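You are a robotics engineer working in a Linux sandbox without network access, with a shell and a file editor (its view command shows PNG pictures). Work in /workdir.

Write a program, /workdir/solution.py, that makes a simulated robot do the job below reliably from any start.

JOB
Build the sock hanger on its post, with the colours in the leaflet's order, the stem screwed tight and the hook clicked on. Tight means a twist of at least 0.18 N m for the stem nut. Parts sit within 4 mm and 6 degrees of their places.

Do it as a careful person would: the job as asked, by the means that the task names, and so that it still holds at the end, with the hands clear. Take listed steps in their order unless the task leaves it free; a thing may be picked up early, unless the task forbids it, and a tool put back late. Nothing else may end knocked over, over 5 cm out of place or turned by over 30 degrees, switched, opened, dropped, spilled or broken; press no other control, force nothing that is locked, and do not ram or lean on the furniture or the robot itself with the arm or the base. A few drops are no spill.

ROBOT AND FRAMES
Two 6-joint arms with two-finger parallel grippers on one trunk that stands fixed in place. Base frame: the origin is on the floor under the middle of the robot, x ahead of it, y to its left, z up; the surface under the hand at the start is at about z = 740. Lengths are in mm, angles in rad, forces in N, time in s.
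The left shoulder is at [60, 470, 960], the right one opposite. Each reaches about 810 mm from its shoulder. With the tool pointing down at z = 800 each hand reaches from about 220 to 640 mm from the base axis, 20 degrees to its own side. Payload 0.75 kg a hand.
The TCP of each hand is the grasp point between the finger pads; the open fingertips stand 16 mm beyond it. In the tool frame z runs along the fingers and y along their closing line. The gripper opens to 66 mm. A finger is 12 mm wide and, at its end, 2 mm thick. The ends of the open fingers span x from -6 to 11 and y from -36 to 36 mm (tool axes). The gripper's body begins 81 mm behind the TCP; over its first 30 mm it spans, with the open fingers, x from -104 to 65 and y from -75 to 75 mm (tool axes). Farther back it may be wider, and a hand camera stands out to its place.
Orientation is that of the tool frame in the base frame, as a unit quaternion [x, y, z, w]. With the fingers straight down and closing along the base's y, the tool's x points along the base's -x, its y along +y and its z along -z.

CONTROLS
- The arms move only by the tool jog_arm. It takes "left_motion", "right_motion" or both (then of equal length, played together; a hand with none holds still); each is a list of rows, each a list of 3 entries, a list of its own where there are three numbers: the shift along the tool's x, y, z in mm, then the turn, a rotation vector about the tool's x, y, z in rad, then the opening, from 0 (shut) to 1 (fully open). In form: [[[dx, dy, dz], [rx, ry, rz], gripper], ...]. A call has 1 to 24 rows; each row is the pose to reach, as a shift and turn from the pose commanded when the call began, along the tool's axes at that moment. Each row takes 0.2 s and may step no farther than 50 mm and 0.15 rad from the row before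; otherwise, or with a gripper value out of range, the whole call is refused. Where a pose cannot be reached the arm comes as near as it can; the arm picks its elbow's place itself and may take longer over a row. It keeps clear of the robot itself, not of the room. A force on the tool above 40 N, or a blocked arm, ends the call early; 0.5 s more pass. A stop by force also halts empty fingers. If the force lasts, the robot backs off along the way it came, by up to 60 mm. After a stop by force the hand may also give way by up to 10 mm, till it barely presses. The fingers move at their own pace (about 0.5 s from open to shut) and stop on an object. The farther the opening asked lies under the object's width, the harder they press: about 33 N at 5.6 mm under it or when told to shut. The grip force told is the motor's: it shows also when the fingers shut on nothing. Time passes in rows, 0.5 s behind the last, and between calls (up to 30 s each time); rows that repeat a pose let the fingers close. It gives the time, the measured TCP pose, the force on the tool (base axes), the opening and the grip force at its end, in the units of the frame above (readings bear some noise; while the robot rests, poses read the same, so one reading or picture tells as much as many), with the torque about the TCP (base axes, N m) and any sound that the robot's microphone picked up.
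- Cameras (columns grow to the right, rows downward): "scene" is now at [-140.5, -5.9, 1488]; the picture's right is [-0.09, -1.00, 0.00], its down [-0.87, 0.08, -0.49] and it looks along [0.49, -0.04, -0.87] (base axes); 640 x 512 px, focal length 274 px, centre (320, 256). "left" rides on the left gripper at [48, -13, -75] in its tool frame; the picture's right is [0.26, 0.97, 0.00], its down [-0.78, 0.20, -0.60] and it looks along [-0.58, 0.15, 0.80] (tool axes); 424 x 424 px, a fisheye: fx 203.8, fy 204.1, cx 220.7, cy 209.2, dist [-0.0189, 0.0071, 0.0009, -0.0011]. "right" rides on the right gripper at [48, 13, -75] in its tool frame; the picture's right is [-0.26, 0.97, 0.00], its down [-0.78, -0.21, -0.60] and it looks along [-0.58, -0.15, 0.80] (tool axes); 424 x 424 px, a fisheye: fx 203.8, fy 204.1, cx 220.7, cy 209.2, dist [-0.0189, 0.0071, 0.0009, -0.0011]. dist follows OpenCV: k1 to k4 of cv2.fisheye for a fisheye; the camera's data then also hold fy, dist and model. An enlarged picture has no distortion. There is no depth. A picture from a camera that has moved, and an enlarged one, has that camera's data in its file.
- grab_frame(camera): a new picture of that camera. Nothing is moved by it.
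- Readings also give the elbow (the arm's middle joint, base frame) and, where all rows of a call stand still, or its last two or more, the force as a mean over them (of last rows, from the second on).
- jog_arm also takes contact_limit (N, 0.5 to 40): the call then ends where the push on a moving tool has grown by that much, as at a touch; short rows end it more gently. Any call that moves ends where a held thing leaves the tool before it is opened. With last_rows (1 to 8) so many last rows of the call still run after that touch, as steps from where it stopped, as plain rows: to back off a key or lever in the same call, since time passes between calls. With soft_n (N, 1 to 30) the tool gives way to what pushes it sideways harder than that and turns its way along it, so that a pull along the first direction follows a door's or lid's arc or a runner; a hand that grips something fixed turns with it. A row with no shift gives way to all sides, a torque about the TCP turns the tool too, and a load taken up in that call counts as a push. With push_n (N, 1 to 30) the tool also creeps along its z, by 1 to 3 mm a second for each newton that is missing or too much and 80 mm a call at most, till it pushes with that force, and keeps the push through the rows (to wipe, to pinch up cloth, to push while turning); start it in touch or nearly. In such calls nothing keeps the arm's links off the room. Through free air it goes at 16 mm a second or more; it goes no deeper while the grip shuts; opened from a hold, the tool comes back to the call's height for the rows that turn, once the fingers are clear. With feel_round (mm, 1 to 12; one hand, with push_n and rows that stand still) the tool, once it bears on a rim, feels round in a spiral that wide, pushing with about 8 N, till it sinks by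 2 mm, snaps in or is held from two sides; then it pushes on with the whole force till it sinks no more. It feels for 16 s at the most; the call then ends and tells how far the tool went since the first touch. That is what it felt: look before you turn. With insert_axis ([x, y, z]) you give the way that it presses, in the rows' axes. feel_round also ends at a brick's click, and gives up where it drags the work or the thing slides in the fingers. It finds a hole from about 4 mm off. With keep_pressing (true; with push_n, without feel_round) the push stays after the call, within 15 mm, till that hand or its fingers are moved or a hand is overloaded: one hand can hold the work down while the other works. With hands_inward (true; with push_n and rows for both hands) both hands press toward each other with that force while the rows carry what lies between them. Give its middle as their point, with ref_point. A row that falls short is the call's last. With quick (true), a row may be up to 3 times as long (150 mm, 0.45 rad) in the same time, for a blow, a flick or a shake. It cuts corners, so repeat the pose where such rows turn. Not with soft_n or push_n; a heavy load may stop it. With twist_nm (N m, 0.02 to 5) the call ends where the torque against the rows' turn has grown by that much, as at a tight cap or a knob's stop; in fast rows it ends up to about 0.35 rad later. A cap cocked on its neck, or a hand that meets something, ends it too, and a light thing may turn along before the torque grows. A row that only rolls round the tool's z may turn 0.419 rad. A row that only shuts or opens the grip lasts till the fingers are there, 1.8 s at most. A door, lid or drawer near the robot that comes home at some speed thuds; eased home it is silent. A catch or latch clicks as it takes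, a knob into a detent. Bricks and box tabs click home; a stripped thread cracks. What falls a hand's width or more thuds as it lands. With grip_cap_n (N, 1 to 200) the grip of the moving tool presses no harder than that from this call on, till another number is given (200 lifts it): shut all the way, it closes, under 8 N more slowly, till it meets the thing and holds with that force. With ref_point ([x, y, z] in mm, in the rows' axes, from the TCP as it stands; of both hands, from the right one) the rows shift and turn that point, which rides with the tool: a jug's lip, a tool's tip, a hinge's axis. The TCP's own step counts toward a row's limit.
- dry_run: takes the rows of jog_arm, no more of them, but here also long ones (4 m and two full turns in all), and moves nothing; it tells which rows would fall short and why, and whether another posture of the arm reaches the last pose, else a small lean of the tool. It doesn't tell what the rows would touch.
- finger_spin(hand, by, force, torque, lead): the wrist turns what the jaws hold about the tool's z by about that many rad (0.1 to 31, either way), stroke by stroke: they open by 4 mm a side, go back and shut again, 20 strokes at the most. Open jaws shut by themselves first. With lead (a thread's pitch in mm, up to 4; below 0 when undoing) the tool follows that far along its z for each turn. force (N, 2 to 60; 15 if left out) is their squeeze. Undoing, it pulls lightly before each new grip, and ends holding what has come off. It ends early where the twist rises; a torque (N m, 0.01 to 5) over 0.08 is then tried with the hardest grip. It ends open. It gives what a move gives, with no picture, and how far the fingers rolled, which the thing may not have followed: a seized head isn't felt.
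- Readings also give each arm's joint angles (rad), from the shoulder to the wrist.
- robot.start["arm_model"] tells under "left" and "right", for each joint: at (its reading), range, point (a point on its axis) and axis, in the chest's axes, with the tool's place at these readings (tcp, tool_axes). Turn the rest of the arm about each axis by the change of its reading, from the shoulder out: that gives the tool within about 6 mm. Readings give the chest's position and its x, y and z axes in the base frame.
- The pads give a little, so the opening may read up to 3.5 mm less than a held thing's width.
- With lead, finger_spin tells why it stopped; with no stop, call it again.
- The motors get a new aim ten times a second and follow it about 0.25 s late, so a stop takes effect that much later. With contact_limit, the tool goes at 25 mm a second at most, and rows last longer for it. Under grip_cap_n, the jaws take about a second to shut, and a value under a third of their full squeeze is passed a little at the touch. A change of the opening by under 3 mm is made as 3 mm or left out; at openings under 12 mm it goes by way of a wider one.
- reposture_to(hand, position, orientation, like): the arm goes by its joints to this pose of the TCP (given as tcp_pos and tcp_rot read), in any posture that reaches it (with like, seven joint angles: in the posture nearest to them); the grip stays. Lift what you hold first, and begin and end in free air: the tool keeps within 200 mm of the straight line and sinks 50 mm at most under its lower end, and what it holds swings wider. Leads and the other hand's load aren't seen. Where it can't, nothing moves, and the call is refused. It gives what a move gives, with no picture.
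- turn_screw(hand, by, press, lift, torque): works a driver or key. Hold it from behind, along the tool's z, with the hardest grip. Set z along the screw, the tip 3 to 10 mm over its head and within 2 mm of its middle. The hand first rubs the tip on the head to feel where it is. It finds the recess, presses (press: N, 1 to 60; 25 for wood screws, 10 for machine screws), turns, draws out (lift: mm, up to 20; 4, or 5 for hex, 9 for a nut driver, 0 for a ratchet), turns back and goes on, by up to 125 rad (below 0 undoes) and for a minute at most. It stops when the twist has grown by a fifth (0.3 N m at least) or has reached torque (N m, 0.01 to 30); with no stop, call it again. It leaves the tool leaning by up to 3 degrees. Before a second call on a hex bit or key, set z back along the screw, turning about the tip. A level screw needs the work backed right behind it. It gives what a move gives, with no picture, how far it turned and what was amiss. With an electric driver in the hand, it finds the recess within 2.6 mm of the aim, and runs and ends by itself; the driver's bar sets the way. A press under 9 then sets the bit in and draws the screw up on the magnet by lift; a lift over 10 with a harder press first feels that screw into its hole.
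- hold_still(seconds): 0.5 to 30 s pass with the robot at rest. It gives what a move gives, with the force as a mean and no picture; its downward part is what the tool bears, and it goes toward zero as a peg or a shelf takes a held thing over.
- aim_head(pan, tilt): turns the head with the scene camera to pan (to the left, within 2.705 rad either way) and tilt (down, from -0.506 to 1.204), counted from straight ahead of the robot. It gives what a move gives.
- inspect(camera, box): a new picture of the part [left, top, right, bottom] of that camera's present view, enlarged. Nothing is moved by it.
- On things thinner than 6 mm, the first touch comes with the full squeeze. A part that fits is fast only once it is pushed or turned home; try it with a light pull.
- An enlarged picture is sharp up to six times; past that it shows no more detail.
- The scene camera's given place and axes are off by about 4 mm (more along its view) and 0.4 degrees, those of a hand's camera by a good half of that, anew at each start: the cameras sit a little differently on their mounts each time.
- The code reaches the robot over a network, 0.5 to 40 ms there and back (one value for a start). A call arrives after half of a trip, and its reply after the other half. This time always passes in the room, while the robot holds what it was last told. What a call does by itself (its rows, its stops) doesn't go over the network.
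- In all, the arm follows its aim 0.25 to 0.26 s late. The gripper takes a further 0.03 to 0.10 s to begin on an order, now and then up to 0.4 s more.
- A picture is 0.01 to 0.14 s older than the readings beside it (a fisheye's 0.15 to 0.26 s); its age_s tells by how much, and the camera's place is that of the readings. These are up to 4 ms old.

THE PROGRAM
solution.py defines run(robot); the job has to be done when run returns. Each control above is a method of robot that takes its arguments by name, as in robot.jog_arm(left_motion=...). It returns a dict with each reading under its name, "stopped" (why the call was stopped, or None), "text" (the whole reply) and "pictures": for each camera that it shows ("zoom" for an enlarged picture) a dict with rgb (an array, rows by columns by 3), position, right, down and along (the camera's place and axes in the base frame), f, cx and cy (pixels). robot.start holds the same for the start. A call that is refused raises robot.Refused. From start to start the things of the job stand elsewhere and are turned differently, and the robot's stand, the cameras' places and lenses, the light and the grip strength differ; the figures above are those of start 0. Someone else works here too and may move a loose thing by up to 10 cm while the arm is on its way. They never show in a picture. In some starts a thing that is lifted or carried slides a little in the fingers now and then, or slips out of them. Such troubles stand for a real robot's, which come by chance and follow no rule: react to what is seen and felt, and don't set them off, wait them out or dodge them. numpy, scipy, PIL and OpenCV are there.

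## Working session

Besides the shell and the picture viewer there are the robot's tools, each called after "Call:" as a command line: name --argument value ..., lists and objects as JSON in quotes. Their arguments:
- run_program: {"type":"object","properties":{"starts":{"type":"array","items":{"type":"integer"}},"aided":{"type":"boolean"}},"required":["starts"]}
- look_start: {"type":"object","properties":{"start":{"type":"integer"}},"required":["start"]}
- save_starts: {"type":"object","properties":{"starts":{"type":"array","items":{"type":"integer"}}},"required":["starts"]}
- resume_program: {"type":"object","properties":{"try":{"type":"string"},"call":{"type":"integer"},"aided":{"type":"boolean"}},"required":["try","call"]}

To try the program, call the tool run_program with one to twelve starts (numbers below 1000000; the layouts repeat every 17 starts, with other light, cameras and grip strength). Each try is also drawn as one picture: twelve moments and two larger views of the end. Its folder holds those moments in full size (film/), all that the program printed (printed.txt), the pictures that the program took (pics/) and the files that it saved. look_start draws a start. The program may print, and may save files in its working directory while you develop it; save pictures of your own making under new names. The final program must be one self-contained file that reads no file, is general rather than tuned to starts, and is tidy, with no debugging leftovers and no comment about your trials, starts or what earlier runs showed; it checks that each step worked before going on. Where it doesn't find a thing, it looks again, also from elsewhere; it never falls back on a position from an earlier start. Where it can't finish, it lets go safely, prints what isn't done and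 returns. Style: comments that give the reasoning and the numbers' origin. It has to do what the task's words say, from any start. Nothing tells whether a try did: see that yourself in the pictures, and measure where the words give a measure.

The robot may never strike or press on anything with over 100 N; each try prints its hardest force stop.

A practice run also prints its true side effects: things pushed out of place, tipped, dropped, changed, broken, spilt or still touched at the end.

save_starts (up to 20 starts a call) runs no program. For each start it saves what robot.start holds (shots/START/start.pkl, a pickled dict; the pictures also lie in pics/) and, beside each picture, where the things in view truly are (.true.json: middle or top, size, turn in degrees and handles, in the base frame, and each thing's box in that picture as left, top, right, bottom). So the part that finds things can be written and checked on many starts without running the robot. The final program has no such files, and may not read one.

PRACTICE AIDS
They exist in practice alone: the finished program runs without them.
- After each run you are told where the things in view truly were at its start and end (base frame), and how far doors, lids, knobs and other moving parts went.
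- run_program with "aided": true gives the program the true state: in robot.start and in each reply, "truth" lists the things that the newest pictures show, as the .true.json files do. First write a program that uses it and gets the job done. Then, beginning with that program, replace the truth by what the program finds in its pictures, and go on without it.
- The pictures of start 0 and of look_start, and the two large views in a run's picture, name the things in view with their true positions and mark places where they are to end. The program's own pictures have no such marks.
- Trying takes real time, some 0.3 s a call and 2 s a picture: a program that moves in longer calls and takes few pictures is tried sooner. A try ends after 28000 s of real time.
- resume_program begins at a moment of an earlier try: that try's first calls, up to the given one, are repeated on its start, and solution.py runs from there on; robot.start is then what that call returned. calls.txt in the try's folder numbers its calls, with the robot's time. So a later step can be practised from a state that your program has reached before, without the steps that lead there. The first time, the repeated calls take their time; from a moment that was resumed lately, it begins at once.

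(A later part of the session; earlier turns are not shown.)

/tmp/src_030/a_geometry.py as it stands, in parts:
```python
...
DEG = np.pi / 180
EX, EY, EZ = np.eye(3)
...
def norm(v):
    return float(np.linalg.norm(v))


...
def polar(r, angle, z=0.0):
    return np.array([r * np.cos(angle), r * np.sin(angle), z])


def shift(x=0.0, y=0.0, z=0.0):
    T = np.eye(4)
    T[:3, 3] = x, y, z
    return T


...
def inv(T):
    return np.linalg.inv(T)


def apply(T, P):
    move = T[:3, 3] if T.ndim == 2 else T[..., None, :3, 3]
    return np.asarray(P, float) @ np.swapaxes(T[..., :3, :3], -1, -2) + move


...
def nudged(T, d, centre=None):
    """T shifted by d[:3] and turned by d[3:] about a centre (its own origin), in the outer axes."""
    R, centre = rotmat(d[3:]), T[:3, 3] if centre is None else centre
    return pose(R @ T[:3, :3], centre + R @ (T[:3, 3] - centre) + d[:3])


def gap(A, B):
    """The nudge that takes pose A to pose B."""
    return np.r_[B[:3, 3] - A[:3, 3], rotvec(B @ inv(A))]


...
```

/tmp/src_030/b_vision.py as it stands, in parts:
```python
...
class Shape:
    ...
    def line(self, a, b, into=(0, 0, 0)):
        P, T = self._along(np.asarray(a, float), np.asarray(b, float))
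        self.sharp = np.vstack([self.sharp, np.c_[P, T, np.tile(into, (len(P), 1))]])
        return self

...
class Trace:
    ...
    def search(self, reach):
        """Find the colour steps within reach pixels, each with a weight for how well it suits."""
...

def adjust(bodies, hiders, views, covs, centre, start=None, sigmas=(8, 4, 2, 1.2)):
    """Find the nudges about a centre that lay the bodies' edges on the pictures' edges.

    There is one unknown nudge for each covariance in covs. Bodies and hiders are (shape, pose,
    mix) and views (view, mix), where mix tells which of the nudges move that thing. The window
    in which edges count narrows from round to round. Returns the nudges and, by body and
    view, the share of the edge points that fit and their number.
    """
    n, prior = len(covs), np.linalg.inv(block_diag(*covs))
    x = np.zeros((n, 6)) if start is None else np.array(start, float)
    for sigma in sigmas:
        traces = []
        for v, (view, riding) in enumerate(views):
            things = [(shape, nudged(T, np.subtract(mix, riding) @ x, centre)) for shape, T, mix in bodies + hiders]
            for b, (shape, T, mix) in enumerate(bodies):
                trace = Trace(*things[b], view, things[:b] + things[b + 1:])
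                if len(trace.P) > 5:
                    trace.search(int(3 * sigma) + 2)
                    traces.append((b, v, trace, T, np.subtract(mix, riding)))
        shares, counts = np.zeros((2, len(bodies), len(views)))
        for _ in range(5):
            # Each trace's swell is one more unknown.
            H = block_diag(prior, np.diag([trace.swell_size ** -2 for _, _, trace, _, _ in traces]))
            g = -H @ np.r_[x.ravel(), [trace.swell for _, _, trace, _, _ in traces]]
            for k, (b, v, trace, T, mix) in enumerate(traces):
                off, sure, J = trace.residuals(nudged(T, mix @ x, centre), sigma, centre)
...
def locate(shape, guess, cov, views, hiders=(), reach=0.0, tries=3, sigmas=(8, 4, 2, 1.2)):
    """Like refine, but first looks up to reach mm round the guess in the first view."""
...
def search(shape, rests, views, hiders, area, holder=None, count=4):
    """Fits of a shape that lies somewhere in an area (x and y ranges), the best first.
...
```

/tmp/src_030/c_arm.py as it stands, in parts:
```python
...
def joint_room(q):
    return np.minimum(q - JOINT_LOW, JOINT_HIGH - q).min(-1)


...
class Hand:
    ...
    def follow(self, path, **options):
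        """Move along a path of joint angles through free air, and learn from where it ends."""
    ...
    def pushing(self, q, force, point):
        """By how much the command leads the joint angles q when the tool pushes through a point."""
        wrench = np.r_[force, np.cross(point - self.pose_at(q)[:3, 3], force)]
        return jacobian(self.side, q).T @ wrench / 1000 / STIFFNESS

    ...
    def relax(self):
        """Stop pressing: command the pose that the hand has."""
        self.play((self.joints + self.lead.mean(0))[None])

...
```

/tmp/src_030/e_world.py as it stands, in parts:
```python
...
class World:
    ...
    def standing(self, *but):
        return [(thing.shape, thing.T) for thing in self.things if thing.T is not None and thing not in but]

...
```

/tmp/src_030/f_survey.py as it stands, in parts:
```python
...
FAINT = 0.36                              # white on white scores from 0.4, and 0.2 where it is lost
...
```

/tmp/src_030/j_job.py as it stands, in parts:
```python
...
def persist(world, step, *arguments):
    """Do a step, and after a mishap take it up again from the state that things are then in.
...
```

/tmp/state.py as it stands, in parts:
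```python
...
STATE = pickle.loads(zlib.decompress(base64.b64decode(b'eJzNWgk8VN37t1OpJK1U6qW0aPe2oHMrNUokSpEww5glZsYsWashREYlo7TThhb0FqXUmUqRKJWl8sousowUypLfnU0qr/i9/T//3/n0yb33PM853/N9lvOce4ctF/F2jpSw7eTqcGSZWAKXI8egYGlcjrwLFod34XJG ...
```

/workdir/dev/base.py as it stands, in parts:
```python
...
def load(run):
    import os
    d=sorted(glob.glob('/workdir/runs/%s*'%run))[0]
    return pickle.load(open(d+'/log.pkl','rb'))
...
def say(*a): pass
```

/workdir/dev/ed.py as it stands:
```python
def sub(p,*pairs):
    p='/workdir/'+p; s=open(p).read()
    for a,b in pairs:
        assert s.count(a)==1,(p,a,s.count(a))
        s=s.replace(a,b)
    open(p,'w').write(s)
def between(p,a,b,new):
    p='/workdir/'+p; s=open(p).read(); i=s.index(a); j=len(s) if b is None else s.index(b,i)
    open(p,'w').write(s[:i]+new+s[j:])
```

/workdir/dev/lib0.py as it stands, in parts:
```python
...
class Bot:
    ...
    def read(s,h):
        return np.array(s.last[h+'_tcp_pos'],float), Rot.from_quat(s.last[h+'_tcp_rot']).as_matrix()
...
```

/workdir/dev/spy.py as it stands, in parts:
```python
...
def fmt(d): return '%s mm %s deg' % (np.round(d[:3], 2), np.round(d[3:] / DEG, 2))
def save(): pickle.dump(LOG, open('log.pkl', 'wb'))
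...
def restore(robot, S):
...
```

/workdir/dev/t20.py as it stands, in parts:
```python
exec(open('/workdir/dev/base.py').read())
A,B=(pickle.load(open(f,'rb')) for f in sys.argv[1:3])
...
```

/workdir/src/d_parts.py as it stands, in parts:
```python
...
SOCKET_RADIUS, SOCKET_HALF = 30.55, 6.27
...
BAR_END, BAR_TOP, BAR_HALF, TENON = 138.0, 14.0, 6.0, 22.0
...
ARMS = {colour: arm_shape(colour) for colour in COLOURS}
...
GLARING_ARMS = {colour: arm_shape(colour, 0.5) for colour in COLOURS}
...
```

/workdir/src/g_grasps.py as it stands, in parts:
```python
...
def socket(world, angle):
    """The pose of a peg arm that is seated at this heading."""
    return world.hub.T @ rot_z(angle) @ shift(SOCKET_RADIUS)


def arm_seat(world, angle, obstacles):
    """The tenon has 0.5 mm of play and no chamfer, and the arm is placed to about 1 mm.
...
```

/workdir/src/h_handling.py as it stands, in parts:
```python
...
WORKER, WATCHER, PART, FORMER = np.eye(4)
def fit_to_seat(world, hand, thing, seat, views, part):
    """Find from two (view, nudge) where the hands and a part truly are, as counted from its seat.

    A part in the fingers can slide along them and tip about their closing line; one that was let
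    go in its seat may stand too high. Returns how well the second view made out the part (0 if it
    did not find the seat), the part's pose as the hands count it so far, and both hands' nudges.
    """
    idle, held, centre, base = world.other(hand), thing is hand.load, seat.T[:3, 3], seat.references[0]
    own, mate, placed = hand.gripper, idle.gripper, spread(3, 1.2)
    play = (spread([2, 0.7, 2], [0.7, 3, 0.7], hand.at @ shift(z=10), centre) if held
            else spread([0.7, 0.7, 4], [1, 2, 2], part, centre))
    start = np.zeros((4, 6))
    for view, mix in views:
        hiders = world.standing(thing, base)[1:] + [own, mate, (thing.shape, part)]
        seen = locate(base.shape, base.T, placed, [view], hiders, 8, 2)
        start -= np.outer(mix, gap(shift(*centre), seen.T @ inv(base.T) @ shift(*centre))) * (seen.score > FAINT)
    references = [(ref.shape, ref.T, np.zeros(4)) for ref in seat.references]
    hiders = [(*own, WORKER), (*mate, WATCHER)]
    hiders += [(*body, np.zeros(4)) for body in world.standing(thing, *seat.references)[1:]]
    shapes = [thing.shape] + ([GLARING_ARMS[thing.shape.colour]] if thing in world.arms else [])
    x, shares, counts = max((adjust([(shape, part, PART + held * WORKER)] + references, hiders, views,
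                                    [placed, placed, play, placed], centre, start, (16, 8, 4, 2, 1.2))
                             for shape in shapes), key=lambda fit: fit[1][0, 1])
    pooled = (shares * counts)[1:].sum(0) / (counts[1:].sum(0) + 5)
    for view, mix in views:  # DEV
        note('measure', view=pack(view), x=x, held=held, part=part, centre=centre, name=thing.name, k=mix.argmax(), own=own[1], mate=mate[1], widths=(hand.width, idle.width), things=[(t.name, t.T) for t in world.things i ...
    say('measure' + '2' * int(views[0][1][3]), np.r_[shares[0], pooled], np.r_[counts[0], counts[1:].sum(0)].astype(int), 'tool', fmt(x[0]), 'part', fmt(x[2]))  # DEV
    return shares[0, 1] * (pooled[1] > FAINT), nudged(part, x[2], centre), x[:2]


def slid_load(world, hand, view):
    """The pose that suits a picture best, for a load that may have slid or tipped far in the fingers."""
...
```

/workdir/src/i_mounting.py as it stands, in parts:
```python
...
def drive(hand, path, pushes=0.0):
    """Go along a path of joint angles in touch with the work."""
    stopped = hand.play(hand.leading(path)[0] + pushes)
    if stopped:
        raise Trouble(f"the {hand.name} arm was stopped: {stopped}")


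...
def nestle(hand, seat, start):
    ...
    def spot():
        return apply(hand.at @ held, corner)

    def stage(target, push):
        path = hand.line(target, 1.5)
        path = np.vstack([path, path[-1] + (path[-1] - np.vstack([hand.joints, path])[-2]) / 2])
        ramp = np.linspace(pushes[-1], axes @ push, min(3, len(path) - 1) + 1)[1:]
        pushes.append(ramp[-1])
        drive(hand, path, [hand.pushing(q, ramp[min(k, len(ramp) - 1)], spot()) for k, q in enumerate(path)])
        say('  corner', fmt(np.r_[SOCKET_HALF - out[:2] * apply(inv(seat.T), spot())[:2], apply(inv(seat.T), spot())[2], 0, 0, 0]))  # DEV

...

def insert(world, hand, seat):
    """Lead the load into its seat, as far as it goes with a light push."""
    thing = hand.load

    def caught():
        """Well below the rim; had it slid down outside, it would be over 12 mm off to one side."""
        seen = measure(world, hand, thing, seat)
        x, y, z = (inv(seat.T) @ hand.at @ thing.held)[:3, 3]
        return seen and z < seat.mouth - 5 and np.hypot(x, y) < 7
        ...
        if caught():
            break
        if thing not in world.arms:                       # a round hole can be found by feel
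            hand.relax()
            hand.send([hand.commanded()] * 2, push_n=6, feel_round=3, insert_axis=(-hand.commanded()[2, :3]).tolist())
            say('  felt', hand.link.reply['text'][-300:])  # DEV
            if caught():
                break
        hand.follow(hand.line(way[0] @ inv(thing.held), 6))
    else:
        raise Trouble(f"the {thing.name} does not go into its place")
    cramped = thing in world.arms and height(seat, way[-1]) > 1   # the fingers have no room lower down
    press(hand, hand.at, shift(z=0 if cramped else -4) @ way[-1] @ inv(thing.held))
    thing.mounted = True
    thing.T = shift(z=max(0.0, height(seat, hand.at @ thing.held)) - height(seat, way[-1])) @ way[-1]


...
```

```bash
cd /workdir && awk '$1>=455 && $1<=530' runs/036_start356/say.txt | cut -c1-220; echo; awk '$1>=810 && $1<=900' runs/036_start356/say.txt | cut -c1-170; echo;  awk '$1>=495 && $1<=540' runs/036_start354/say.txt | cut -c1-170; echo;  awk '$1>=625 && $1<=670' runs/036_start354/say.txt | cut -c1-170
```

```text
 460 measure [0.77 0.62 0.68 0.67] [ 93 164 216 122] tool [-0.5  -0.53 -0.2 ] mm [0.13 0.36 0.24] deg part [-0.2  -0.18  0.05] mm [0.06 0.51 0.27] deg
 460 watch 15 15
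 478 measure2 [0.65 0.79 0.67 0.67] [163 143 122 142] tool [ 0.07  0.31 -0.2 ] mm [ 0.26 -0.26 -0.52] deg part [ 0.33 -0.12 -0.11] mm [-0.25 -0.45 -0.28] deg
 485 measure [0.76 0.79 0.71 0.67] [ 86 150 212 141] tool [-0.15 -0.28  0.33] mm [-0.4   0.01  0.91] deg part [-0.36  0.5   0.16] mm [0.58 0.22 0.12] deg
 485 watch 75 45
 497 measure2 [0.68 0.78 0.66 0.76] [142  94 143 136] tool [ 0.18  0.23 -0.35] mm [-0.52  0.77 -1.77] deg part [ 0.36 -0.56 -0.23] mm [-0.76 -0.36 -0.77] deg
 505   corner [6.76 3.61 6.54] mm [0. 0. 0.] deg
 508   corner [-1.1  -5.1  12.85] mm [0. 0. 0.] deg
 511   corner [-4.58 -8.55  4.16] mm [0. 0. 0.] deg
 513   corner [-3.19 -5.64 -0.52] mm [0. 0. 0.] deg
 513   deep [-3.07 -5.57 21.27] mm [-0.84  1.07  0.16] deg
 514 measure [0.78 0.77 0.75 0.75] [ 77  73 230 124] tool [0.82 1.13 1.18] mm [ 0.4  -1.08  2.23] deg part [-0.41  0.22 -0.47] mm [ 0.62  0.56 -0.65] deg
 518 way 3 [2.38 2.98]
 523 watch 60 15

 812 watch 330 15
 821 measure [0.6  0.67 0.67 0.52] [ 22 128 122 107] tool [-0.63  0.16 -0.16] mm [ 0.46 -0.24  0.63] deg part [-0.16 -0.84  0.97] mm [-0.25  0.25  0.53] deg
 828 measure [0.75 0.68 0.68 0.56] [109 103 120  92] tool [-0.03  0.28 -0.01] mm [ 0.18 -0.37 -0.05] deg part [-0.13 -0.32  0.34] mm [-0.09  0.51 -0.97] deg
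 828 watch 255 15
 841 measure2 [0.68 0.73 0.48 0.61] [100 130  88  77] tool [0.37 1.01 0.19] mm [ 0.33 -0.33  2.9 ] deg part [0.36 0.21 0.05] mm [ 0.02 -0.01  1.01] deg
 847   corner [ 4.03  3.21 -1.23] mm [0. 0. 0.] deg
 849   corner [ 0.94  3.06 -0.61] mm [0. 0. 0.] deg
 852   corner [ 0.85  1.01 -0.32] mm [0. 0. 0.] deg
 854   corner [ 1.61  0.37 -0.46] mm [0. 0. 0.] deg
 854   deep [ 1.34  0.35 21.46] mm [-0.6   0.07  0.18] deg
 855 measure [0.75 0.72 0.65 0.61] [123  73 111  35] tool [-0.94 -0.29 -0.07] mm [-0.81  1.43 -1.98] deg part [ 0.42  1.12 -0.44] mm [ 1.99 -0.06  0.17] deg
 862 measure [0.66 0.76 0.68 0.63] [ 62  95 108  92] tool [ 1.28 -0.85 -0.33] mm [-0.13 -0.32 -1.38] deg part [ 0.16  0.44 -8.59] mm [-0.68  1.26  0.09] deg
 862   seated pink peg arm True [0.66 0.11 0.34] mm [0.41 1.37 0.09] deg
 862 plan pink peg arm right [3,9/-15o] 1.8 
 870 sight pink peg arm 2 0.78 [ 2.06 -0.56  0.87] mm [ 0.25 -1.9   0.1 ] deg
 876 close right width 10.8 [-0.19  0.09  0.05] mm [-0.1   0.    0.06] deg
 878   rack 1147 0.84 -0.03 [4.0, -0.2, -2.6]
 880 way 0 [0.99 1.01 1.18 1.18 1.29 1.31 1.47 1.47 1.78 1.78]
 884 watch 270 15
 888 measure [0.7  0.76 0.59 0.64] [ 95 230  54  95] tool [-0.25 -0.36  0.22] mm [ 0.17 -0.13  0.36] deg part [ 0.58  0.27 -1.31] mm [0.88 0.7  0.  ] deg
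 895 measure [0.69 0.73 0.48 0.63] [95 84 45 81] tool [-0.    0.02 -0.09] mm [-0.12 -0.02 -0.11] deg part [-0.35 -0.14  0.06] mm [0.32 0.04 0.15] deg
 895 watch 330 15

 501 measure2 [0.57 0.71 0.57 0.7 ] [154 136 215 168] tool [ 1.46 -3.75 -2.2 ] mm [ 1.24 -0.34  2.2 ] deg part [ 1.25  0.12 -0.68] mm [ 0.28 -0.8   0.63] deg
 507 measure [0.74 0.72 0.2  0.7 ] [ 89 130  51 148] tool [-0.41 10.95 -0.68] mm [ 0.32  5.32 -0.67] deg part [ 2.16 -1.83  4.74] mm [-0.85 -3.86 -3.22] deg
 507 watch 345 15
 519 measure2 [0.74 0.55 0.7  0.63] [131  93 149 172] tool [-2.41 -4.73 -4.78] mm [ 2.27 -0.38  0.55] deg part [-1.07  0.48 -1.84] mm [0.65 0.18 0.21] deg
 526   corner [ 2.4   2.17 -4.89] mm [0. 0. 0.] deg
 528   corner [-0.23 -4.89 -3.8 ] mm [0. 0. 0.] deg
 531   corner [-1.12 -6.9  -3.22] mm [0. 0. 0.] deg
 533   corner [-0.33 -6.19 -3.34] mm [0. 0. 0.] deg
 533   deep [-0.63 -6.21 18.6 ] mm [-0.74 -0.14 -0.29] deg
 534 measure [0.69 0.55 0.58 0.67] [ 77 127  41 172] tool [ 1.02 -2.96  4.88] mm [ 1.5  -0.4   3.03] deg part [ 0.1   1.14 -1.44] mm [-0.8  -0.6  -0.39] deg
 538 way 9 [1.55 1.79 1.79 2.35]
 540 watch 270 15

 628 measure [0.7  0.77 0.75 0.74] [ 74 109 148 200] tool [ 0.4   0.83 -0.24] mm [ 0.77 -0.27  0.24] deg part [ 2.26 -0.51  0.39] mm [ 0.31 -1.56 -0.02] deg
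 635 measure [0.71 0.75 0.75 0.71] [ 70 106 148 165] tool [ 0.08 -0.25  0.02] mm [ 0.12 -0.05  0.01] deg part [-0.17  0.46  0.11] mm [ 0.51 -0.1  -0.18] deg
 635 watch 30 15
 651 measure2 [0.68 0.69 0.62 0.47] [107 140 178 136] tool [-0.25 -0.83 -2.6 ] mm [-2.15 -0.25  0.47] deg part [ 0.61 -0.69 -1.06] mm [-0.7  -1.08  0.36] deg
 656   corner [ 4.53  2.6  -5.26] mm [0. 0. 0.] deg
 658   corner [ 2.95  0.54 -5.61] mm [0. 0. 0.] deg
 662   corner [ 1.01 -0.11 -4.48] mm [0. 0. 0.] deg
 664   corner [-3.37 -3.23 -2.9 ] mm [0. 0. 0.] deg
 664   deep [-3.25 -3.5  18.99] mm [0.21 1.22 0.72] deg
 664 measure [0.75 0.75 0.75 0.51] [ 66 118 133 117] tool [0.44 0.59 2.33] mm [ 1.35  0.36 -0.17] deg part [-0.39 -0.89  0.54] mm [-1.56  1.06  0.69] deg
 669 way 8 [1.83 2.03 2.16 2.36 2.63]
```

```bash
cd /workdir && export OMP_NUM_THREADS=1 OPENBLAS_NUM_THREADS=1; cat > /tmp/q.py <<'EOF'
exec(open('/workdir/dev/base.py').read())
import re
for run,t in (('036_start356',485),('036_start356',828),('036_start354',635)):
    L=load(run); E=[e for e in L if e['tag']=='measure']
    ts=[int(l.split()[0]) for l in open('/workdir/runs/%s/say.txt'%run) if ' measure' in l]
    e=E[2*ts.index(t)]; print(run,t,e['view']['joints'],joint_room(e['view']['joints']), e['own'][:3,3])
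EOF
python3 /tmp/q.py; grep -n -E "^3[0-9][0-9] (49|50|51)[0-9]\." runs/036_start356/calls.txt
```

```text
036_start356 485 [ 0.98  0.87  1.12 -0.87  0.39  0.73] 0.17184737949348475 [498.76 -70.08 870.68]
036_start356 828 [ 0.73  0.7   1.37  0.48  0.43 -0.47] 0.21379546242049566 [512.94 -27.35 863.84]
036_start354 635 [ 1.    0.97  0.7  -0.21  1.15 -2.04] 0.18212878542640554 [442.84 -46.96 863.25]
341:341 491.4 s jog_arm
342:342 495.8 s jog_arm
343:343 496.8 s hold_still
344:344 496.9 s inspect
345:345 499.6 s jog_arm
346:346 500.3 s reposture_to
347:347 501.1 s reposture_to
348:348 501.8 s reposture_to
349:349 502.6 s reposture_to
350:350 504.9 s jog_arm
351:351 507.5 s jog_arm
352:352 511.1 s jog_arm
353:353 513.1 s jog_arm
354:354 514.1 s hold_still
355:355 514.1 s inspect
356:356 514.2 s inspect
357:357 518.1 s jog_arm
358:358 518.2 s dry_run
```

```bash
cd /workdir && python3 - <<'EOF'
exec(open('/workdir/dev/ed.py').read())
sub('src/b_vision.py',
('''def adjust(bodies, hiders, views, covs, centre, start=None, sigmas=(8, 4, 2, 1.2)):''',
 '''def adjust(bodies, hiders, views, covs, centre, start=None, sigmas=(8, 4, 2, 1.2), unseen=()):'''),
('''    in which edges count narrows from round to round. Returns the nudges and, by body and
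    view, the share of the edge points that fit and their number.
''','''    in which edges count narrows from round to round. unseen are the (body, view) numbers to leave
    out. Returns the nudges and, by body and view, the share of the edge points that fit and their number.
'''),
('''                if len(trace.P) > 5:
                    trace.search(int(3 * sigma) + 2)''','''                if len(trace.P) > 5 and (b, v) not in unseen:
                    trace.search(int(3 * sigma) + 2)'''))
between('src/h_handling.py','''    start = np.zeros((4, 6))
    for view, mix in views:''','''    for view, mix in views:  # DEV''',
'''    start = np.zeros((4, 6))
    for view, mix in views:
        hiders = world.standing(thing, base)[1:] + [own, mate, (thing.shape, part)]
        seen = locate(base.shape, base.T, placed, [view], hiders, 8, 2)
        start -= np.outer(mix, gap(shift(*centre), seen.T @ inv(base.T) @ shift(*centre))) * (seen.score > FAINT)
    references = [(ref.shape, ref.T, np.zeros(4)) for ref in seat.references]
    hiders = [(*own, WORKER), (*mate, WATCHER)]
    hiders += [(*body, np.zeros(4)) for body in world.standing(thing, *seat.references)[1:]]
    shapes = [thing.shape] + ([GLARING_ARMS[thing.shape.colour]] if thing in world.arms else [])

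    def fit(start, unseen):
        x, shares, counts = max((adjust([(shape, part, PART + held * WORKER)] + references, hiders, views,
                                        [placed, placed, play, placed], centre, start, (16, 8, 4, 2, 1.2), unseen)
                                 for shape in shapes), key=lambda fit: fit[1][0, 1])
        return x, shares, counts, (shares * counts)[1:].sum(0) / (counts[1:].sum(0) + 5)

    x, shares, counts, pooled = fit(start, ())
    if pooled[0] < FAINT or counts[1:, 0].sum() < 45:     # scraps of the seat between the fingers mislead
        x, shares, counts, pooled = fit(np.outer(WATCHER, start[1]), [(b + 1, 0) for b in range(len(references))])
''')
EOF
grep -n "^FOUND\|FAINT =" src/*.py; cat > /tmp/q.py <<'EOF'
import glob,re,collections
import numpy as np
R=collections.defaultdict(list)
for d in sorted(glob.glob('/workdir/runs/036*/say.txt')+glob.glob('/workdir/runs/030*/say.txt')):
    if '036_start349' in d or '030_start345' in d: continue
    name=None
    for l in open(d):
        m=re.search(r'plan (.*?) (left|right)',l)
        if m: name=m.group(1).split()[-1]
        w=l.split()
        if len(w)>1 and w[1] in('measure','measure2'):
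            v=[float(x) for x in re.findall(r'-?\d+\.?\d*(?:e-?\d+)?',l[l.index('['):])]
            R[name,w[1]].append(v)
for k,v in R.items():
    v=np.array(v); print(k,len(v))
    for lo,hi in ((0,20),(20,35),(35,45),(45,60),(60,90),(90,999)):
        for a,b in ((0,.45),(.45,.55),(.55,1)):
            s=(v[:,6]>=lo)&(v[:,6]<hi)&(v[:,2]>=a)&(v[:,2]<b)
            if s.sum(): print('   n %d-%d share %.2f-%.2f: %d  tool mm %.1f deg %.1f'%(lo,hi,a,b,s.sum(),np.linalg.norm(v[s,8:11],axis=1).mean(),np.linalg.norm(v[s,11:14],axis=1).mean()))
EOF
python3 /tmp/q.py
```

```text
src/f_survey.py:8:FOUND = 0.5                               # true fits score 0.6 to 0.8, false ones under 0.45
src/f_survey.py:9:FAINT = 0.36                              # white on white scores from 0.4, and 0.2 where it is lost
('arm', 'measure') 712
   n 0-20 share 0.00-0.45: 25  tool mm 3.0 deg 2.2
   n 0-20 share 0.45-0.55: 1  tool mm 0.3 deg 0.4
   n 20-35 share 0.00-0.45: 23  tool mm 4.4 deg 3.2
   n 20-35 share 0.45-0.55: 20  tool mm 2.1 deg 2.0
   n 20-35 share 0.55-1.00: 2  tool mm 0.5 deg 1.2
   n 35-45 share 0.00-0.45: 2  tool mm 2.8 deg 2.1
   n 35-45 share 0.45-0.55: 8  tool mm 1.4 deg 1.6
   n 35-45 share 0.55-1.00: 8  tool mm 1.8 deg 1.6
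   n 45-60 share 0.00-0.45: 5  tool mm 3.7 deg 3.8
   n 45-60 share 0.45-0.55: 8  tool mm 2.0 deg 2.2
   n 45-60 share 0.55-1.00: 25  tool mm 1.3 deg 1.3
   n 60-90 share 0.45-0.55: 4  tool mm 3.2 deg 2.3
   n 60-90 share 0.55-1.00: 40  tool mm 1.4 deg 1.1
   n 90-999 share 0.45-0.55: 2  tool mm 1.1 deg 0.8
   n 90-999 share 0.55-1.00: 539  tool mm 1.2 deg 0.8
('arm', 'measure2') 265
   n 35-45 share 0.45-0.55: 1  tool mm 0.4 deg 0.8
   n 35-45 share 0.55-1.00: 1  tool mm 0.7 deg 0.5
   n 45-60 share 0.45-0.55: 1  tool mm 3.4 deg 3.9
   n 45-60 share 0.55-1.00: 1  tool mm 1.4 deg 0.6
   n 60-90 share 0.45-0.55: 5  tool mm 2.5 deg 1.6
   n 60-90 share 0.55-1.00: 16  tool mm 2.1 deg 0.9
   n 90-999 share 0.00-0.45: 4  tool mm 2.5 deg 1.6
   n 90-999 share 0.45-0.55: 17  tool mm 2.7 deg 1.2
   n 90-999 share 0.55-1.00: 219  tool mm 2.0 deg 1.1
('disc', 'measure') 84
   n 90-999 share 0.45-0.55: 18  tool mm 1.2 deg 1.1
   n 90-999 share 0.55-1.00: 66  tool mm 1.7 deg 1.0
('disc', 'measure2') 39
   n 0-20 share 0.00-0.45: 1  tool mm 0.8 deg 0.1
   n 90-999 share 0.55-1.00: 37  tool mm 2.6 deg 1.1
('nut', 'measure') 87
   n 60-90 share 0.45-0.55: 1  tool mm 1.3 deg 0.9
   n 60-90 share 0.55-1.00: 26  tool mm 1.4 deg 1.4
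   n 90-999 share 0.55-1.00: 60  tool mm 1.5 deg 1.5
('nut', 'measure2') 23
   n 90-999 share 0.45-0.55: 1  tool mm 2.2 deg 1.0
   n 90-999 share 0.55-1.00: 22  tool mm 0.8 deg 0.9
('hook', 'measure') 78
   n 60-90 share 0.55-1.00: 34  tool mm 1.9 deg 1.3
   n 90-999 share 0.55-1.00: 44  tool mm 1.7 deg 1.0
('hook', 'measure2') 29
   n 90-999 share 0.55-1.00: 29  tool mm 1.7 deg 0.8
```

```bash
cd /workdir && python3 - <<'EOF'
exec(open('/workdir/dev/ed.py').read())
sub('src/h_handling.py',
('''    if pooled[0] < FAINT or counts[1:, 0].sum() < 45:     # scraps of the seat between the fingers mislead
''','''    if (shares * counts)[1:, 0].sum() < 28:               # mere scraps of the seat, seen past the fingers, mislead
'''))
between('src/i_mounting.py','''    def stage(target, push):''','''def insert(''',
'''    def stage(push, *targets):
        path = np.vstack([hand.line(T, 1.5, before) for before, T in zip((hand.at,) + targets, targets)])
        path = np.vstack([path, path[-1] + (path[-1] - np.vstack([hand.joints, path])[-2]) / 2])
        ramp = np.linspace(pushes[-1], axes @ push, min(3, len(path) - 1) + 1)[1:]
        pushes.append(ramp[-1])
        drive(hand, path, [hand.pushing(q, ramp[min(k, len(ramp) - 1)], spot()) for k, q in enumerate(path)])
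        say('  corner', fmt(np.r_[SOCKET_HALF - out[:2] * apply(inv(seat.T), spot())[:2], apply(inv(seat.T), spot())[2], 0, 0, 0]))  # DEV

    def depth():
        return seat.T[2, 3] - spot()[2]

    down, across = -2.5 * EZ, out * [1.5, 2.7, 0]
    stage(down, shift(z=-5.5) @ start @ inv(held))
    to_go = (out * (SOCKET_HALF + 1.5) - apply(inv(seat.T), spot())) * [1, 1, 0] - EZ
    stage(down + across, shift(*axes @ to_go) @ hand.at)
    stage(down + across, nudged(hand.at, np.r_[-1.5 * EZ, gap(hand.at @ held, seat.T)[3:]], spot()))
    stage(down + 0.4 * across, shift(z=np.clip(depth() - TENON / 2, -7, -1)) @ hand.at)
    if depth() < 7:                                       # cocked, or on the very edge: rocking frees it
        tip = apply(hand.at @ held, -TENON * EZ)
        stage(down, *[nudged(hand.at, np.r_[-0.5 * k * EZ, polar(3 * DEG * (k < 9), k * 60 * DEG)], tip) for k in range(1, 10)])


''')
sub('src/i_mounting.py',
('''        hand.follow(hand.line(way[0] @ inv(thing.held), 6))
    else:''','''        # Straight up and with no side load, since a jammed part would lift the hub out of its cup.
        hand.relax()
        hand.follow(hand.line(shift(z=10) @ hand.at, 2))
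        hand.follow(hand.line(way[0] @ inv(thing.held), 6))
    else:'''))
EOF
grep -n "def polar" -A3 src/a_geometry.py; cat > dev/e20.py <<'EOF'

def run(robot):
    W = restore(robot, STATE)
    colours = [('blue', 90*DEG), ('green', 135*DEG), ('yellow', 0.0), ('pink', 45*DEG)]
    try:
        for colour, angle in colours:
            arms = [a for a in W.arms if a.shape is ARMS[colour]]
            if all(a.mounted for a in arms): continue
            if any(a.mounted for a in arms):
                done = [a for a in arms if a.mounted][0]; arm = [a for a in arms if not a.mounted][0]
                turn = angle if norm(gap(socket(W, angle), done.T)[:3]) > 20 else angle + np.pi
                jobs = [(arm, arm_seat(W, turn, W.standing(*arms)))]
            else:
                jobs = persist(W, pair_off, colour, angle)
            for arm, seat in jobs:
                persist(W, mount, arm, seat, press_home)
    finally:
        save()
EOF
export OMP_NUM_THREADS=1 OPENBLAS_NUM_THREADS=1; python3 dev/build.py && python3 dev/k1.py '[9]'; python3 dev/resume.py 036_start349 'blue peg arm done' dev/e20.py | tail -4
```

```text
40:def polar(r, angle, z=0.0):
41-    return np.array([r * np.cos(angle), r * np.sin(angle), z])
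42-
43-
    stroke right 21 lean 30
The stem nut is down, and tightened with 1.00 N m.
9 ok rows 3541 58s [57, 68, 100, 57, 57, 57, 57, 57, 29, 72, 51]
161 241.6 s inspect
162 241.6 s inspect
163 243.8 s dry_run
```

Call:
resume_program --try "036_start349" --call 162

```text
start 349: the program ran to its end; ended at 807 s after 381 calls; force stops 0; side effects: none; picture: runs/037_start349/film.png
truly, at the start (base frame, mm): blue peg arm middle [400.0, 193.0, 785.0], turned 27.0 degrees; green peg arm middle [407.0, -284.0, 785.0], turned -14.0 degrees; yellow peg arm middle [361.0, 272.0, 785.0], turned 27.0 degrees; pink peg arm middle [386.0, -370.0, 785.0], turned -14.0 degrees; blue peg arm middle [418.0, -242.0, 785.0], turned -14.0 degrees; green peg arm middle [381.0, 232.0, 785.0], turned 27.0 degrees; yellow peg arm middle [397.0, -327.0, 785.0], turned -14.0 degrees; pink peg arm middle [420.0, 154.0, 785.0], turned 27.0 degrees; locking disc middle [542.0, 262.0, 749.0], turned 73.0 degrees; stem nut middle [416.0, -490.0, 754.0], turned 43.0 degrees; swivel hook middle [694.0, -259.0, 747.0], turned 130.0 degrees; arm rack middle [367.0, 201.0, 774.0], turned -63.0 degrees; eight-sided hub middle [480.0, -50.0, 831.0], turned -90.0 degrees; arm rack middle [377.0, -299.0, 774.0], turned -104.0 degrees
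truly, at the end (base frame, mm): blue peg arm middle [481.0, 46.0, 799.0], turned 90.0 degrees; green peg arm middle [547.0, -119.0, 799.0], turned -45.0 degrees; yellow peg arm middle [384.0, -49.0, 799.0], turned 180.0 degrees; pink peg arm middle [411.0, -118.0, 799.0], turned -135.0 degrees; blue peg arm middle [479.0, -146.0, 799.0], turned -90.0 degrees; green peg arm middle [412.0, 19.0, 799.0], turned 135.0 degrees; yellow peg arm middle [576.0, -50.0, 799.0], turned 0.0 degrees; pink peg arm middle [548.0, 18.0, 799.0], turned 45.0 degrees; locking disc middle [542.0, 262.0, 749.0], turned 73.0 degrees; stem nut middle [416.0, -490.0, 754.0], turned 43.0 degrees; swivel hook middle [694.0, -259.0, 747.0], turned 130.0 degrees; eight-sided hub middle [480.0, -50.0, 831.0], turned -90.0 degrees; arm rack middle [369.0, 196.0, 774.0], turned -64.0 degrees; arm rack middle [379.0, -300.0, 774.0], turned -104.0 degrees; peg board middle [565.0, -360.0, 751.0], turned -90.0 degrees; leaflet middle [820.0, -5.0, 873.0], turned -86.0 degrees
```

```bash
cd /workdir && cut -c1-170 runs/037_start349/say.txt | grep -v "watch\|sight\|close\|rack" | head -90
```

```text
 243 plan green peg arm right [10,9/+5o] 2.9 
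 259 way 0 [1.95 2.15 2.75]
 275 measure [0.64 0.77 0.   0.73] [ 77 151   0 308] tool [0.71 0.68 2.46] mm [-0.56  0.01  0.95] deg part [-0.54 -1.07  0.96] mm [ 0.08 -0.18 -0.1 ] deg
 283 measure [0.67 0.73 0.   0.72] [ 79 142   0 284] tool [-0.09  0.11 -0.67] mm [-0.41  0.22 -0.15] deg part [ 0.22 -0.36  0.86] mm [-0.08  0.07 -0.1 ] deg
 305 measure2 [0.69 0.68 0.7  0.66] [150  91 290 256] tool [-1.35 -1.2  -1.85] mm [0.08 0.09 0.09] deg part [-0.53  0.43 -0.6 ] mm [0.55 0.7  0.22] deg
 312 measure [0.67 0.72 0.   0.68] [ 79 101   0 253] tool [ 2.74 -0.39 -0.15] mm [ 0.79  0.85 -0.87] deg part [-0.33 -0.43  1.18] mm [0.19 0.19 0.35] deg
 331 measure2 [0.68 0.78 0.66 0.76] [107  88 257 308] tool [-1.23 -1.38 -2.37] mm [ 0.34 -0.22 -0.98] deg part [ 0.64 -0.37 -0.98] mm [-0.67 -0.8  -0.55] deg
 337 measure [0.68 0.76 0.   0.78] [ 79  71   0 297] tool [-0.11  0.25  0.27] mm [ 0.46 -1.15  0.49] deg part [-0.05  0.68  1.47] mm [ 0.38 -0.08  0.22] deg
 357 measure2 [0.76 0.74 0.77 0.66] [ 73 116 297 251] tool [-0.03  1.65  1.19] mm [-0.45  0.13  0.22] deg part [-0.35  0.21  0.39] mm [-0.18 -0.05  0.04] deg
 363   corner [ 3.81  4.23 -2.41] mm [0. 0. 0.] deg
 365   corner [ 0.86 -0.34 -4.98] mm [0. 0. 0.] deg
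 369   corner [-0.01 -0.71 -7.52] mm [0. 0. 0.] deg
 370   corner [  0.2   -0.74 -19.75] mm [0. 0. 0.] deg
 370   deep [ 0.16 -0.96  2.17] mm [-0.28  0.45 -0.53] deg
 371 measure [0.72 0.76 0.   0.69] [ 78  68   0 227] tool [ 1.33  2.38 -0.76] mm [ 0.98 -0.34  1.28] deg part [ 0.43 -1.69  0.4 ] mm [ 0.29 -0.55 -0.55] deg
 379 measure [0.78 0.79 0.7  0.66] [102 107 102 228] tool [-2.09 -2.01  1.41] mm [-1.34  0.36 -0.86] deg part [ 0.19 -0.56  0.18] mm [1.99 0.44 0.54] deg
 379   seated green peg arm True [ 0.53 -0.26  0.18] mm [1.1  1.72 0.52] deg
 379 plan green peg arm left [3,9/-20o] 2.1 
 398 way 12 [1.27 1.29 1.54 1.56 2.07 2.07]
 418 measure [0.71 0.75 0.72 0.76] [ 85 119 155 238] tool [-0.29 -0.55 -0.64] mm [0.04 0.12 0.19] deg part [-0.86  1.21 -0.42] mm [ 0.14 -0.09  0.16] deg
 424 measure [0.73 0.76 0.71 0.76] [ 92 118 133 215] tool [ 0.16  0.   -0.12] mm [0.12 0.16 0.01] deg part [-0.07 -0.05 -0.1 ] mm [-0.32 -0.1  -0.07] deg
 443 measure2 [0.68 0.78 0.75 0.61] [111 125 216 213] tool [ 0.76  0.39 -0.24] mm [ 0.46 -0.55  0.77] deg part [ 0.16  0.2  -0.17] mm [ 0.35 -0.02  0.32] deg
 449   corner [ 2.18  3.81 -2.49] mm [0. 0. 0.] deg
 451   corner [-0.51  0.41 -4.45] mm [0. 0. 0.] deg
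 454   corner [-0.69 -0.05 -7.07] mm [0. 0. 0.] deg
 456   corner [ -0.9    0.17 -12.5 ] mm [0. 0. 0.] deg
 456   deep [ 0.99 -0.11  9.4 ] mm [ 0.43 -0.56  0.35] deg
 457 measure [0.75 0.76 0.66 0.58] [ 83  85  80 166] tool [-0.19 -0.35  0.16] mm [-0.5   0.36 -0.78] deg part [-0.07 -0.49  0.25] mm [-0.95 -1.2   0.54] deg
 465 measure [0.77 0.78 0.72 0.57] [109 106 112 178] tool [-0.76  0.23  0.21] mm [-0.27 -0.12 -0.24] deg part [-0.12  0.44  0.07] mm [ 0.48 -2.04  0.12] deg
 465   seated green peg arm True [ 0.41 -0.21  0.67] mm [-1.78  1.1   0.12] deg
 465 plan yellow peg arm right [3,9/+15o] 2.3 
 489 way 1 [1.54 1.77 1.8  2.34]
 503 measure [0.72 0.78 0.   0.7 ] [ 87 127   0 207] tool [-0.6  -1.46 -0.27] mm [ 0.53  0.97 -1.27] deg part [ 1.1  -1.68  1.64] mm [ 0.4  -1.42 -0.48] deg
 510 measure [0.72 0.76 0.   0.68] [ 89 111   0 176] tool [-0.1   0.48 -1.5 ] mm [-0.34  0.75 -1.65] deg part [ 0.34 -0.54  1.53] mm [-0.12 -0.04 -0.08] deg
 521 measure2 [0.75 0.73 0.65 0.71] [110 124 177 195] tool [-0.41  3.01 -0.11] mm [-0.04 -0.27  1.5 ] deg part [-0.33  0.27 -0.28] mm [0.07 0.29 0.59] deg
 528 measure [0.72 0.78 0.   0.74] [ 90 114   0 189] tool [ 1.36  0.02 -0.36] mm [-0.26 -0.27  1.36] deg part [ 0.45 -0.49  1.3 ] mm [ 0.21 -0.38 -0.43] deg
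 540 measure2 [0.78 0.77 0.74 0.65] [113 127 195 141] tool [-0.25  1.66  0.43] mm [-0.22 -0.1   0.28] deg part [-0.    0.07  0.07] mm [-0.02 -0.15  0.08] deg
 546   corner [ 5.44  3.9  -1.26] mm [0. 0. 0.] deg
 549   corner [1.16 0.12 1.96] mm [0. 0. 0.] deg
 552   corner [ 0.85  1.07 -0.21] mm [0. 0. 0.] deg
 554   corner [  0.82   1.58 -11.37] mm [0. 0. 0.] deg
 554   deep [ 0.69  1.38 10.58] mm [-0.23  0.32 -0.17] deg
 555 measure [0.74 0.77 0.   0.58] [91 82  0 92] tool [-0.05  0.31  0.03] mm [ 0.23 -0.17 -0.1 ] deg part [ 0.   -0.28  0.24] mm [ 0.14 -0.1  -0.13] deg
 562 measure [0.79 0.76 0.74 0.69] [111  95 142 140] tool [ 0.8  -2.94  1.51] mm [ 0.4  -1.03  0.72] deg part [ 0.41 -0.51 -5.42] mm [ 0.43  1.27 -0.08] deg
 562   seated yellow peg arm True [ 0.46 -0.58  0.28] mm [ 0.43  1.27 -0.08] deg
 562 plan yellow peg arm left [3,9/-40t] 2.3 
 580 way 0 [1.49 1.66 1.69 1.86 2.29]
 600 measure [0.72 0.76 0.73 0.7 ] [ 64 112 115 205] tool [ 1.39  0.62 -0.47] mm [-0.19 -0.39  0.82] deg part [-2.69 -0.1   2.07] mm [ 0.19  1.05 -0.13] deg
 606 measure [0.75 0.76 0.73 0.69] [ 70 110 112 180] tool [ 0.1   0.34 -0.04] mm [ 0.01 -0.07  0.11] deg part [-0.28  0.02 -0.16] mm [0.39 0.1  0.17] deg
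 621 measure2 [0.75 0.76 0.68 0.6 ] [110 131 184 135] tool [ 0.37 -0.17 -0.34] mm [ 0.24 -0.06 -0.4 ] deg part [ 0.22  0.01 -0.16] mm [ 0.08 -0.13 -0.12] deg
 626   corner [ 3.86  3.94 -2.31] mm [0. 0. 0.] deg
 628   corner [ 0.89 -0.07 -4.75] mm [0. 0. 0.] deg
 632   corner [ 0.58 -0.66 -8.08] mm [0. 0. 0.] deg
 633   corner [  0.28  -0.61 -12.89] mm [0. 0. 0.] deg
 633   deep [ 0.06 -0.72  9.05] mm [-0.45  0.12 -0.1 ] deg
 634 measure [0.75 0.7  0.74 0.62] [ 68  66 122  65] tool [-0.18  0.02  0.08] mm [-0.17  0.35  0.47] deg part [-0.1  -0.18  0.52] mm [-0.87  0.07 -0.48] deg
 642 measure [0.77 0.78 0.75 0.55] [ 98 104 154 118] tool [-0.12  0.26  0.36] mm [0.01 0.06 0.3 ] deg part [-0.44  0.38  0.29] mm [ 1.6  -0.95 -0.09] deg
 642   seated yellow peg arm True [ 0.45 -0.38  0.61] mm [-1.6   0.95 -0.1 ] deg
 642 plan pink peg arm right [3,9/+35t] 3.5 
 680 way 13 [1.91 1.91 2.71 2.71]
 691 measure [0.79 0.78 0.74 0.68] [115 107 161 127] tool [-0.12  0.2   0.2 ] mm [-0.   -0.49  1.08] deg part [-0.94 -0.49  2.95] mm [-0.82 -0.11 -0.13] deg
 697 measure [0.77 0.76 0.72 0.68] [111 100 149 104] tool [ 0.13 -0.3  -0.33] mm [-0.28 -0.03 -0.05] deg part [-0.34  0.44  0.66] mm [0.18 0.06 0.18] deg
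 706 measure2 [0.66 0.72 0.67 0.57] [ 98 106 103  57] tool [0.21 1.03 0.68] mm [-0.34 -0.23 -0.06] deg part [0.16 0.21 0.37] mm [-0.25  0.07 -0.07] deg
 711   corner [ 2.9   3.64 -0.56] mm [0. 0. 0.] deg
 713   corner [-0.53 -1.09 -3.91] mm [0. 0. 0.] deg
 716   corner [ -0.56  -1.19 -12.15] mm [0. 0. 0.] deg
 718   corner [ -0.06  -0.81 -15.56] mm [0. 0. 0.] deg
 718   deep [0.43 1.05 6.46] mm [-0.08  0.11  0.55] deg
 718 measure [0.71 0.76 0.55 0.45] [ 30  83 112  24] tool [ 0.58 -1.04 -0.04] mm [ 0.58 -0.28 -1.27] deg part [-0.87 -1.13  0.35] mm [-0.67 -0.57 -0.3 ] deg
 726 measure [0.76 0.78 0.63 0.64] [ 91 116  96  88] tool [-0.42  0.58 -0.4 ] mm [0.17 1.19 0.33] deg part [-0.1   0.17 -6.13] mm [-1.04  1.66  0.13] deg
 726   seated pink peg arm True [0.19 0.18 0.36] mm [0.44 1.91 0.14] deg
 726 plan pink peg arm right [3,9/-15o] 1.8 
 745 way 0 [0.98 0.98 1.18 1.18 1.29 1.29 1.49 1.49 1.78 1.78]
 764 measure [0.7  0.77 0.61 0.64] [ 86 103  54 100] tool [ 0.05 -0.29  0.53] mm [ 0.35 -0.42  0.21] deg part [-0.36  0.5   0.69] mm [ 1.51 -0.13 -0.02] deg
 770 measure [0.71 0.77 0.   0.63] [87 95  0 85] tool [ 0.03  0.04 -0.06] mm [0.04 0.34 0.67] deg part [-0.54 -0.06  0.24] mm [ 0.11  0.1  -0.13] deg
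 786 measure2 [0.76 0.56 0.6  0.68] [103  81  88  93] tool [ 0.04 -1.85 -0.91] mm [ 0.25 -0.06 -0.04] deg part [-0.05 -0.32 -0.53] mm [ 0.37 -0.33  0.09] deg
 791   corner [ 4.14  3.3  -3.98] mm [0. 0. 0.] deg
 793   corner [ 1.68  1.37 -6.3 ] mm [0. 0. 0.] deg
 797   corner [  1.74   0.33 -16.24] mm [0. 0. 0.] deg
 798   corner [  1.94   0.6  -21.15] mm [0. 0. 0.] deg
 798   deep [1.62 0.48 0.82] mm [-0.39 -0.14  0.02] deg
 799 measure [0.7  0.72 0.   0.65] [75 37  0 77] tool [-1.27 -0.26 -1.35] mm [ 0.24 -0.05 -0.18] deg part [-0.09  0.18  1.77] mm [-1.29  1.16 -0.16] deg
 806 measure [0.75 0.78 0.   0.64] [ 99 102   0  74] tool [ 4.29  4.16 -2.84] mm [ 1.46 -1.01 -0.98] deg part [-0.77  0.04 -0.03] mm [ 1.2  -1.18 -0.98] deg
 806   seated pink peg arm True [ 0.51 -0.57 -0.02] mm [-0.01  1.68 -0.99] deg
```

```bash
cd /workdir && for f in $(grep -l "HEARD.*left the tool\|HEARD.*thud" runs/0[2-3]*/say.txt); do echo "== $f"; grep -B4 -A4 "HEARD.*left the tool\|HEARD.*thud" $f | cut -c1-130 | grep -v measure | head -14; done 2>/dev/null | head -150
```

```text
== runs/027_start306/say.txt
1180   push 21 [-2.49  1.36 -0.7 ] [1.0, 4.7, 21.3] 16.8
1182   push 24 [-2.49  1.33 -0.7 ] [6.5, 7.6, 24.3] 16.8
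1183   push 27 [-2.49  1.32 -0.7 ] [6.9, 9.3, 27.0] 16.8
1184   push 30 [-2.62  1.19 -0.81] [9.5, 13.2, 29.4] 16.8
1186 HEARD thud None
1189 watch 270 45
1193 watch 300 25
== runs/027_start310/say.txt
 254   seated blue peg arm True [0.26 0.39 0.43] mm [1.77 1.49 0.18] deg
 254 plan green peg arm left [3,9/-15o] 1.8 
 265 sight green peg arm 2 0.76 [ 1.39 -1.97 -2.31] mm [-0.49 -0.71  0.21] deg
 271 close left width 10.9 [0.39 0.05 0.13] mm [ 0.1  -0.01 -0.07] deg
 272 TROUBLE the left arm was stopped: stopped in row 5 (left hand): the held thing left the tool; the commanded pose is now the m
 292 plan green peg arm left [17,9/-20o] 2.4 
 303 sight green peg arm 2 0.77 [-14.21 -10.8   14.81] mm [-0.25  2.15  0.66] deg
 303 plan green peg arm left [3,9/-15o] 1.3 
--
1300 sight hook 2 0.62 [-1.95  0.55  0.62] mm [-0.33  0.43  0.33] deg
1305 close right width 16.9 [-0.29 -0.02 -1.52] mm [-0.28 -0.03  0.1 ] deg
1307 way 11 [0.22 0.23 0.23 0.23 0.32 0.4  0.41 0.53 1.09]
1311 DRY right hand would fall short: row 15 (row 15: joint 2 at its end (1 is at the shoulder); short by 28.0 mm and 5.131 rad; a
1316 TROUBLE the right arm was stopped: stopped in row 16 (right hand): the held thing left the tool; the commanded pose is now th
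== runs/028_start312/say.txt
  86 close right width 25.0 [-0.62 -0.72 -1.66] mm [0.14 0.04 0.14] deg
 104 plan hook right [0,12/-180o] 3.0 [ 367.25 -593.48]
 121 sight hook 2 0.79 [-2.65 -0.46  0.14] mm [-0.21  0.64  0.16] deg
 126 close right width 17.0 [ 0.24 -0.9   0.2 ] mm [ 0.21  0.13 -0.19] deg
 128 TROUBLE the right arm was stopped: stopped in row 7 (right hand): the held thing left the tool; the commanded pose is now the
 145 plan hook right [0,12/-180o] 3.0 [ 367.27 -593.49]
 159 sight hook 2 0.80 [-2.42 -0.52  1.24] mm [-0.04  1.12  0.19] deg
 164 close right width 17.0 [0.6  0.23 0.35] mm [0.21 0.07 0.12] deg
== runs/030_start341/say.txt
 483 sight green peg arm 2 0.79 [ 0.35  1.64 -3.64] mm [ 0.63 -1.08 -0.12] deg
 489 close right width 10.9 [ 0.88 -0.12 -0.01] mm [-0.02  0.04  0.03] deg
 491   rack 2266 0.65 0.02 [8.3, 4.1, -1.9]
 492 pass left [10,9/+30t] 1.7
 500 TROUBLE the right arm was stopped: stopped in row 7 (right hand): the held thing left the tool; the commanded pose is now the
 513 plan green peg arm right [130,7/+0t] 4.0 
 523 sight green peg arm 2 0.77 [-1.39  1.52 -1.24] mm [-0.08 -0.11 -0.3 ] deg
 529 close right width 10.9 [ 0.76 -0.05  0.37] mm [-0.   -0.07 -0.01] deg
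== runs/030_start346/say.txt
  89 close right width 26.4 [-0.45  0.71 -0.44] mm [-0.11 -0.06  0.16] deg
 107 plan hook right [0,12/-180o] 3.0 [ 362.12 -594.11]
 122 sight hook 2 0.79 [ 0.12 -0.19  1.21] mm [-0.07  0.52  0.47] deg
 128 close right width 17.0 [0.4  0.18 0.04] mm [0.06 0.2  0.17] deg
 132 TROUBLE the right arm was stopped: stopped in row 6 (right hand): the held thing left the tool; the commanded pose is now the
 147 plan hook right [0,12/-180o] 2.9 [ 362.08 -594.11]
 161 sight hook 2 0.80 [-0.59 -0.85  0.44] mm [0.39 0.13 0.57] deg
 167 close right width 17.0 [-0.33  0.49  0.04] mm [-0.06 -0.02 -0.11] deg
```

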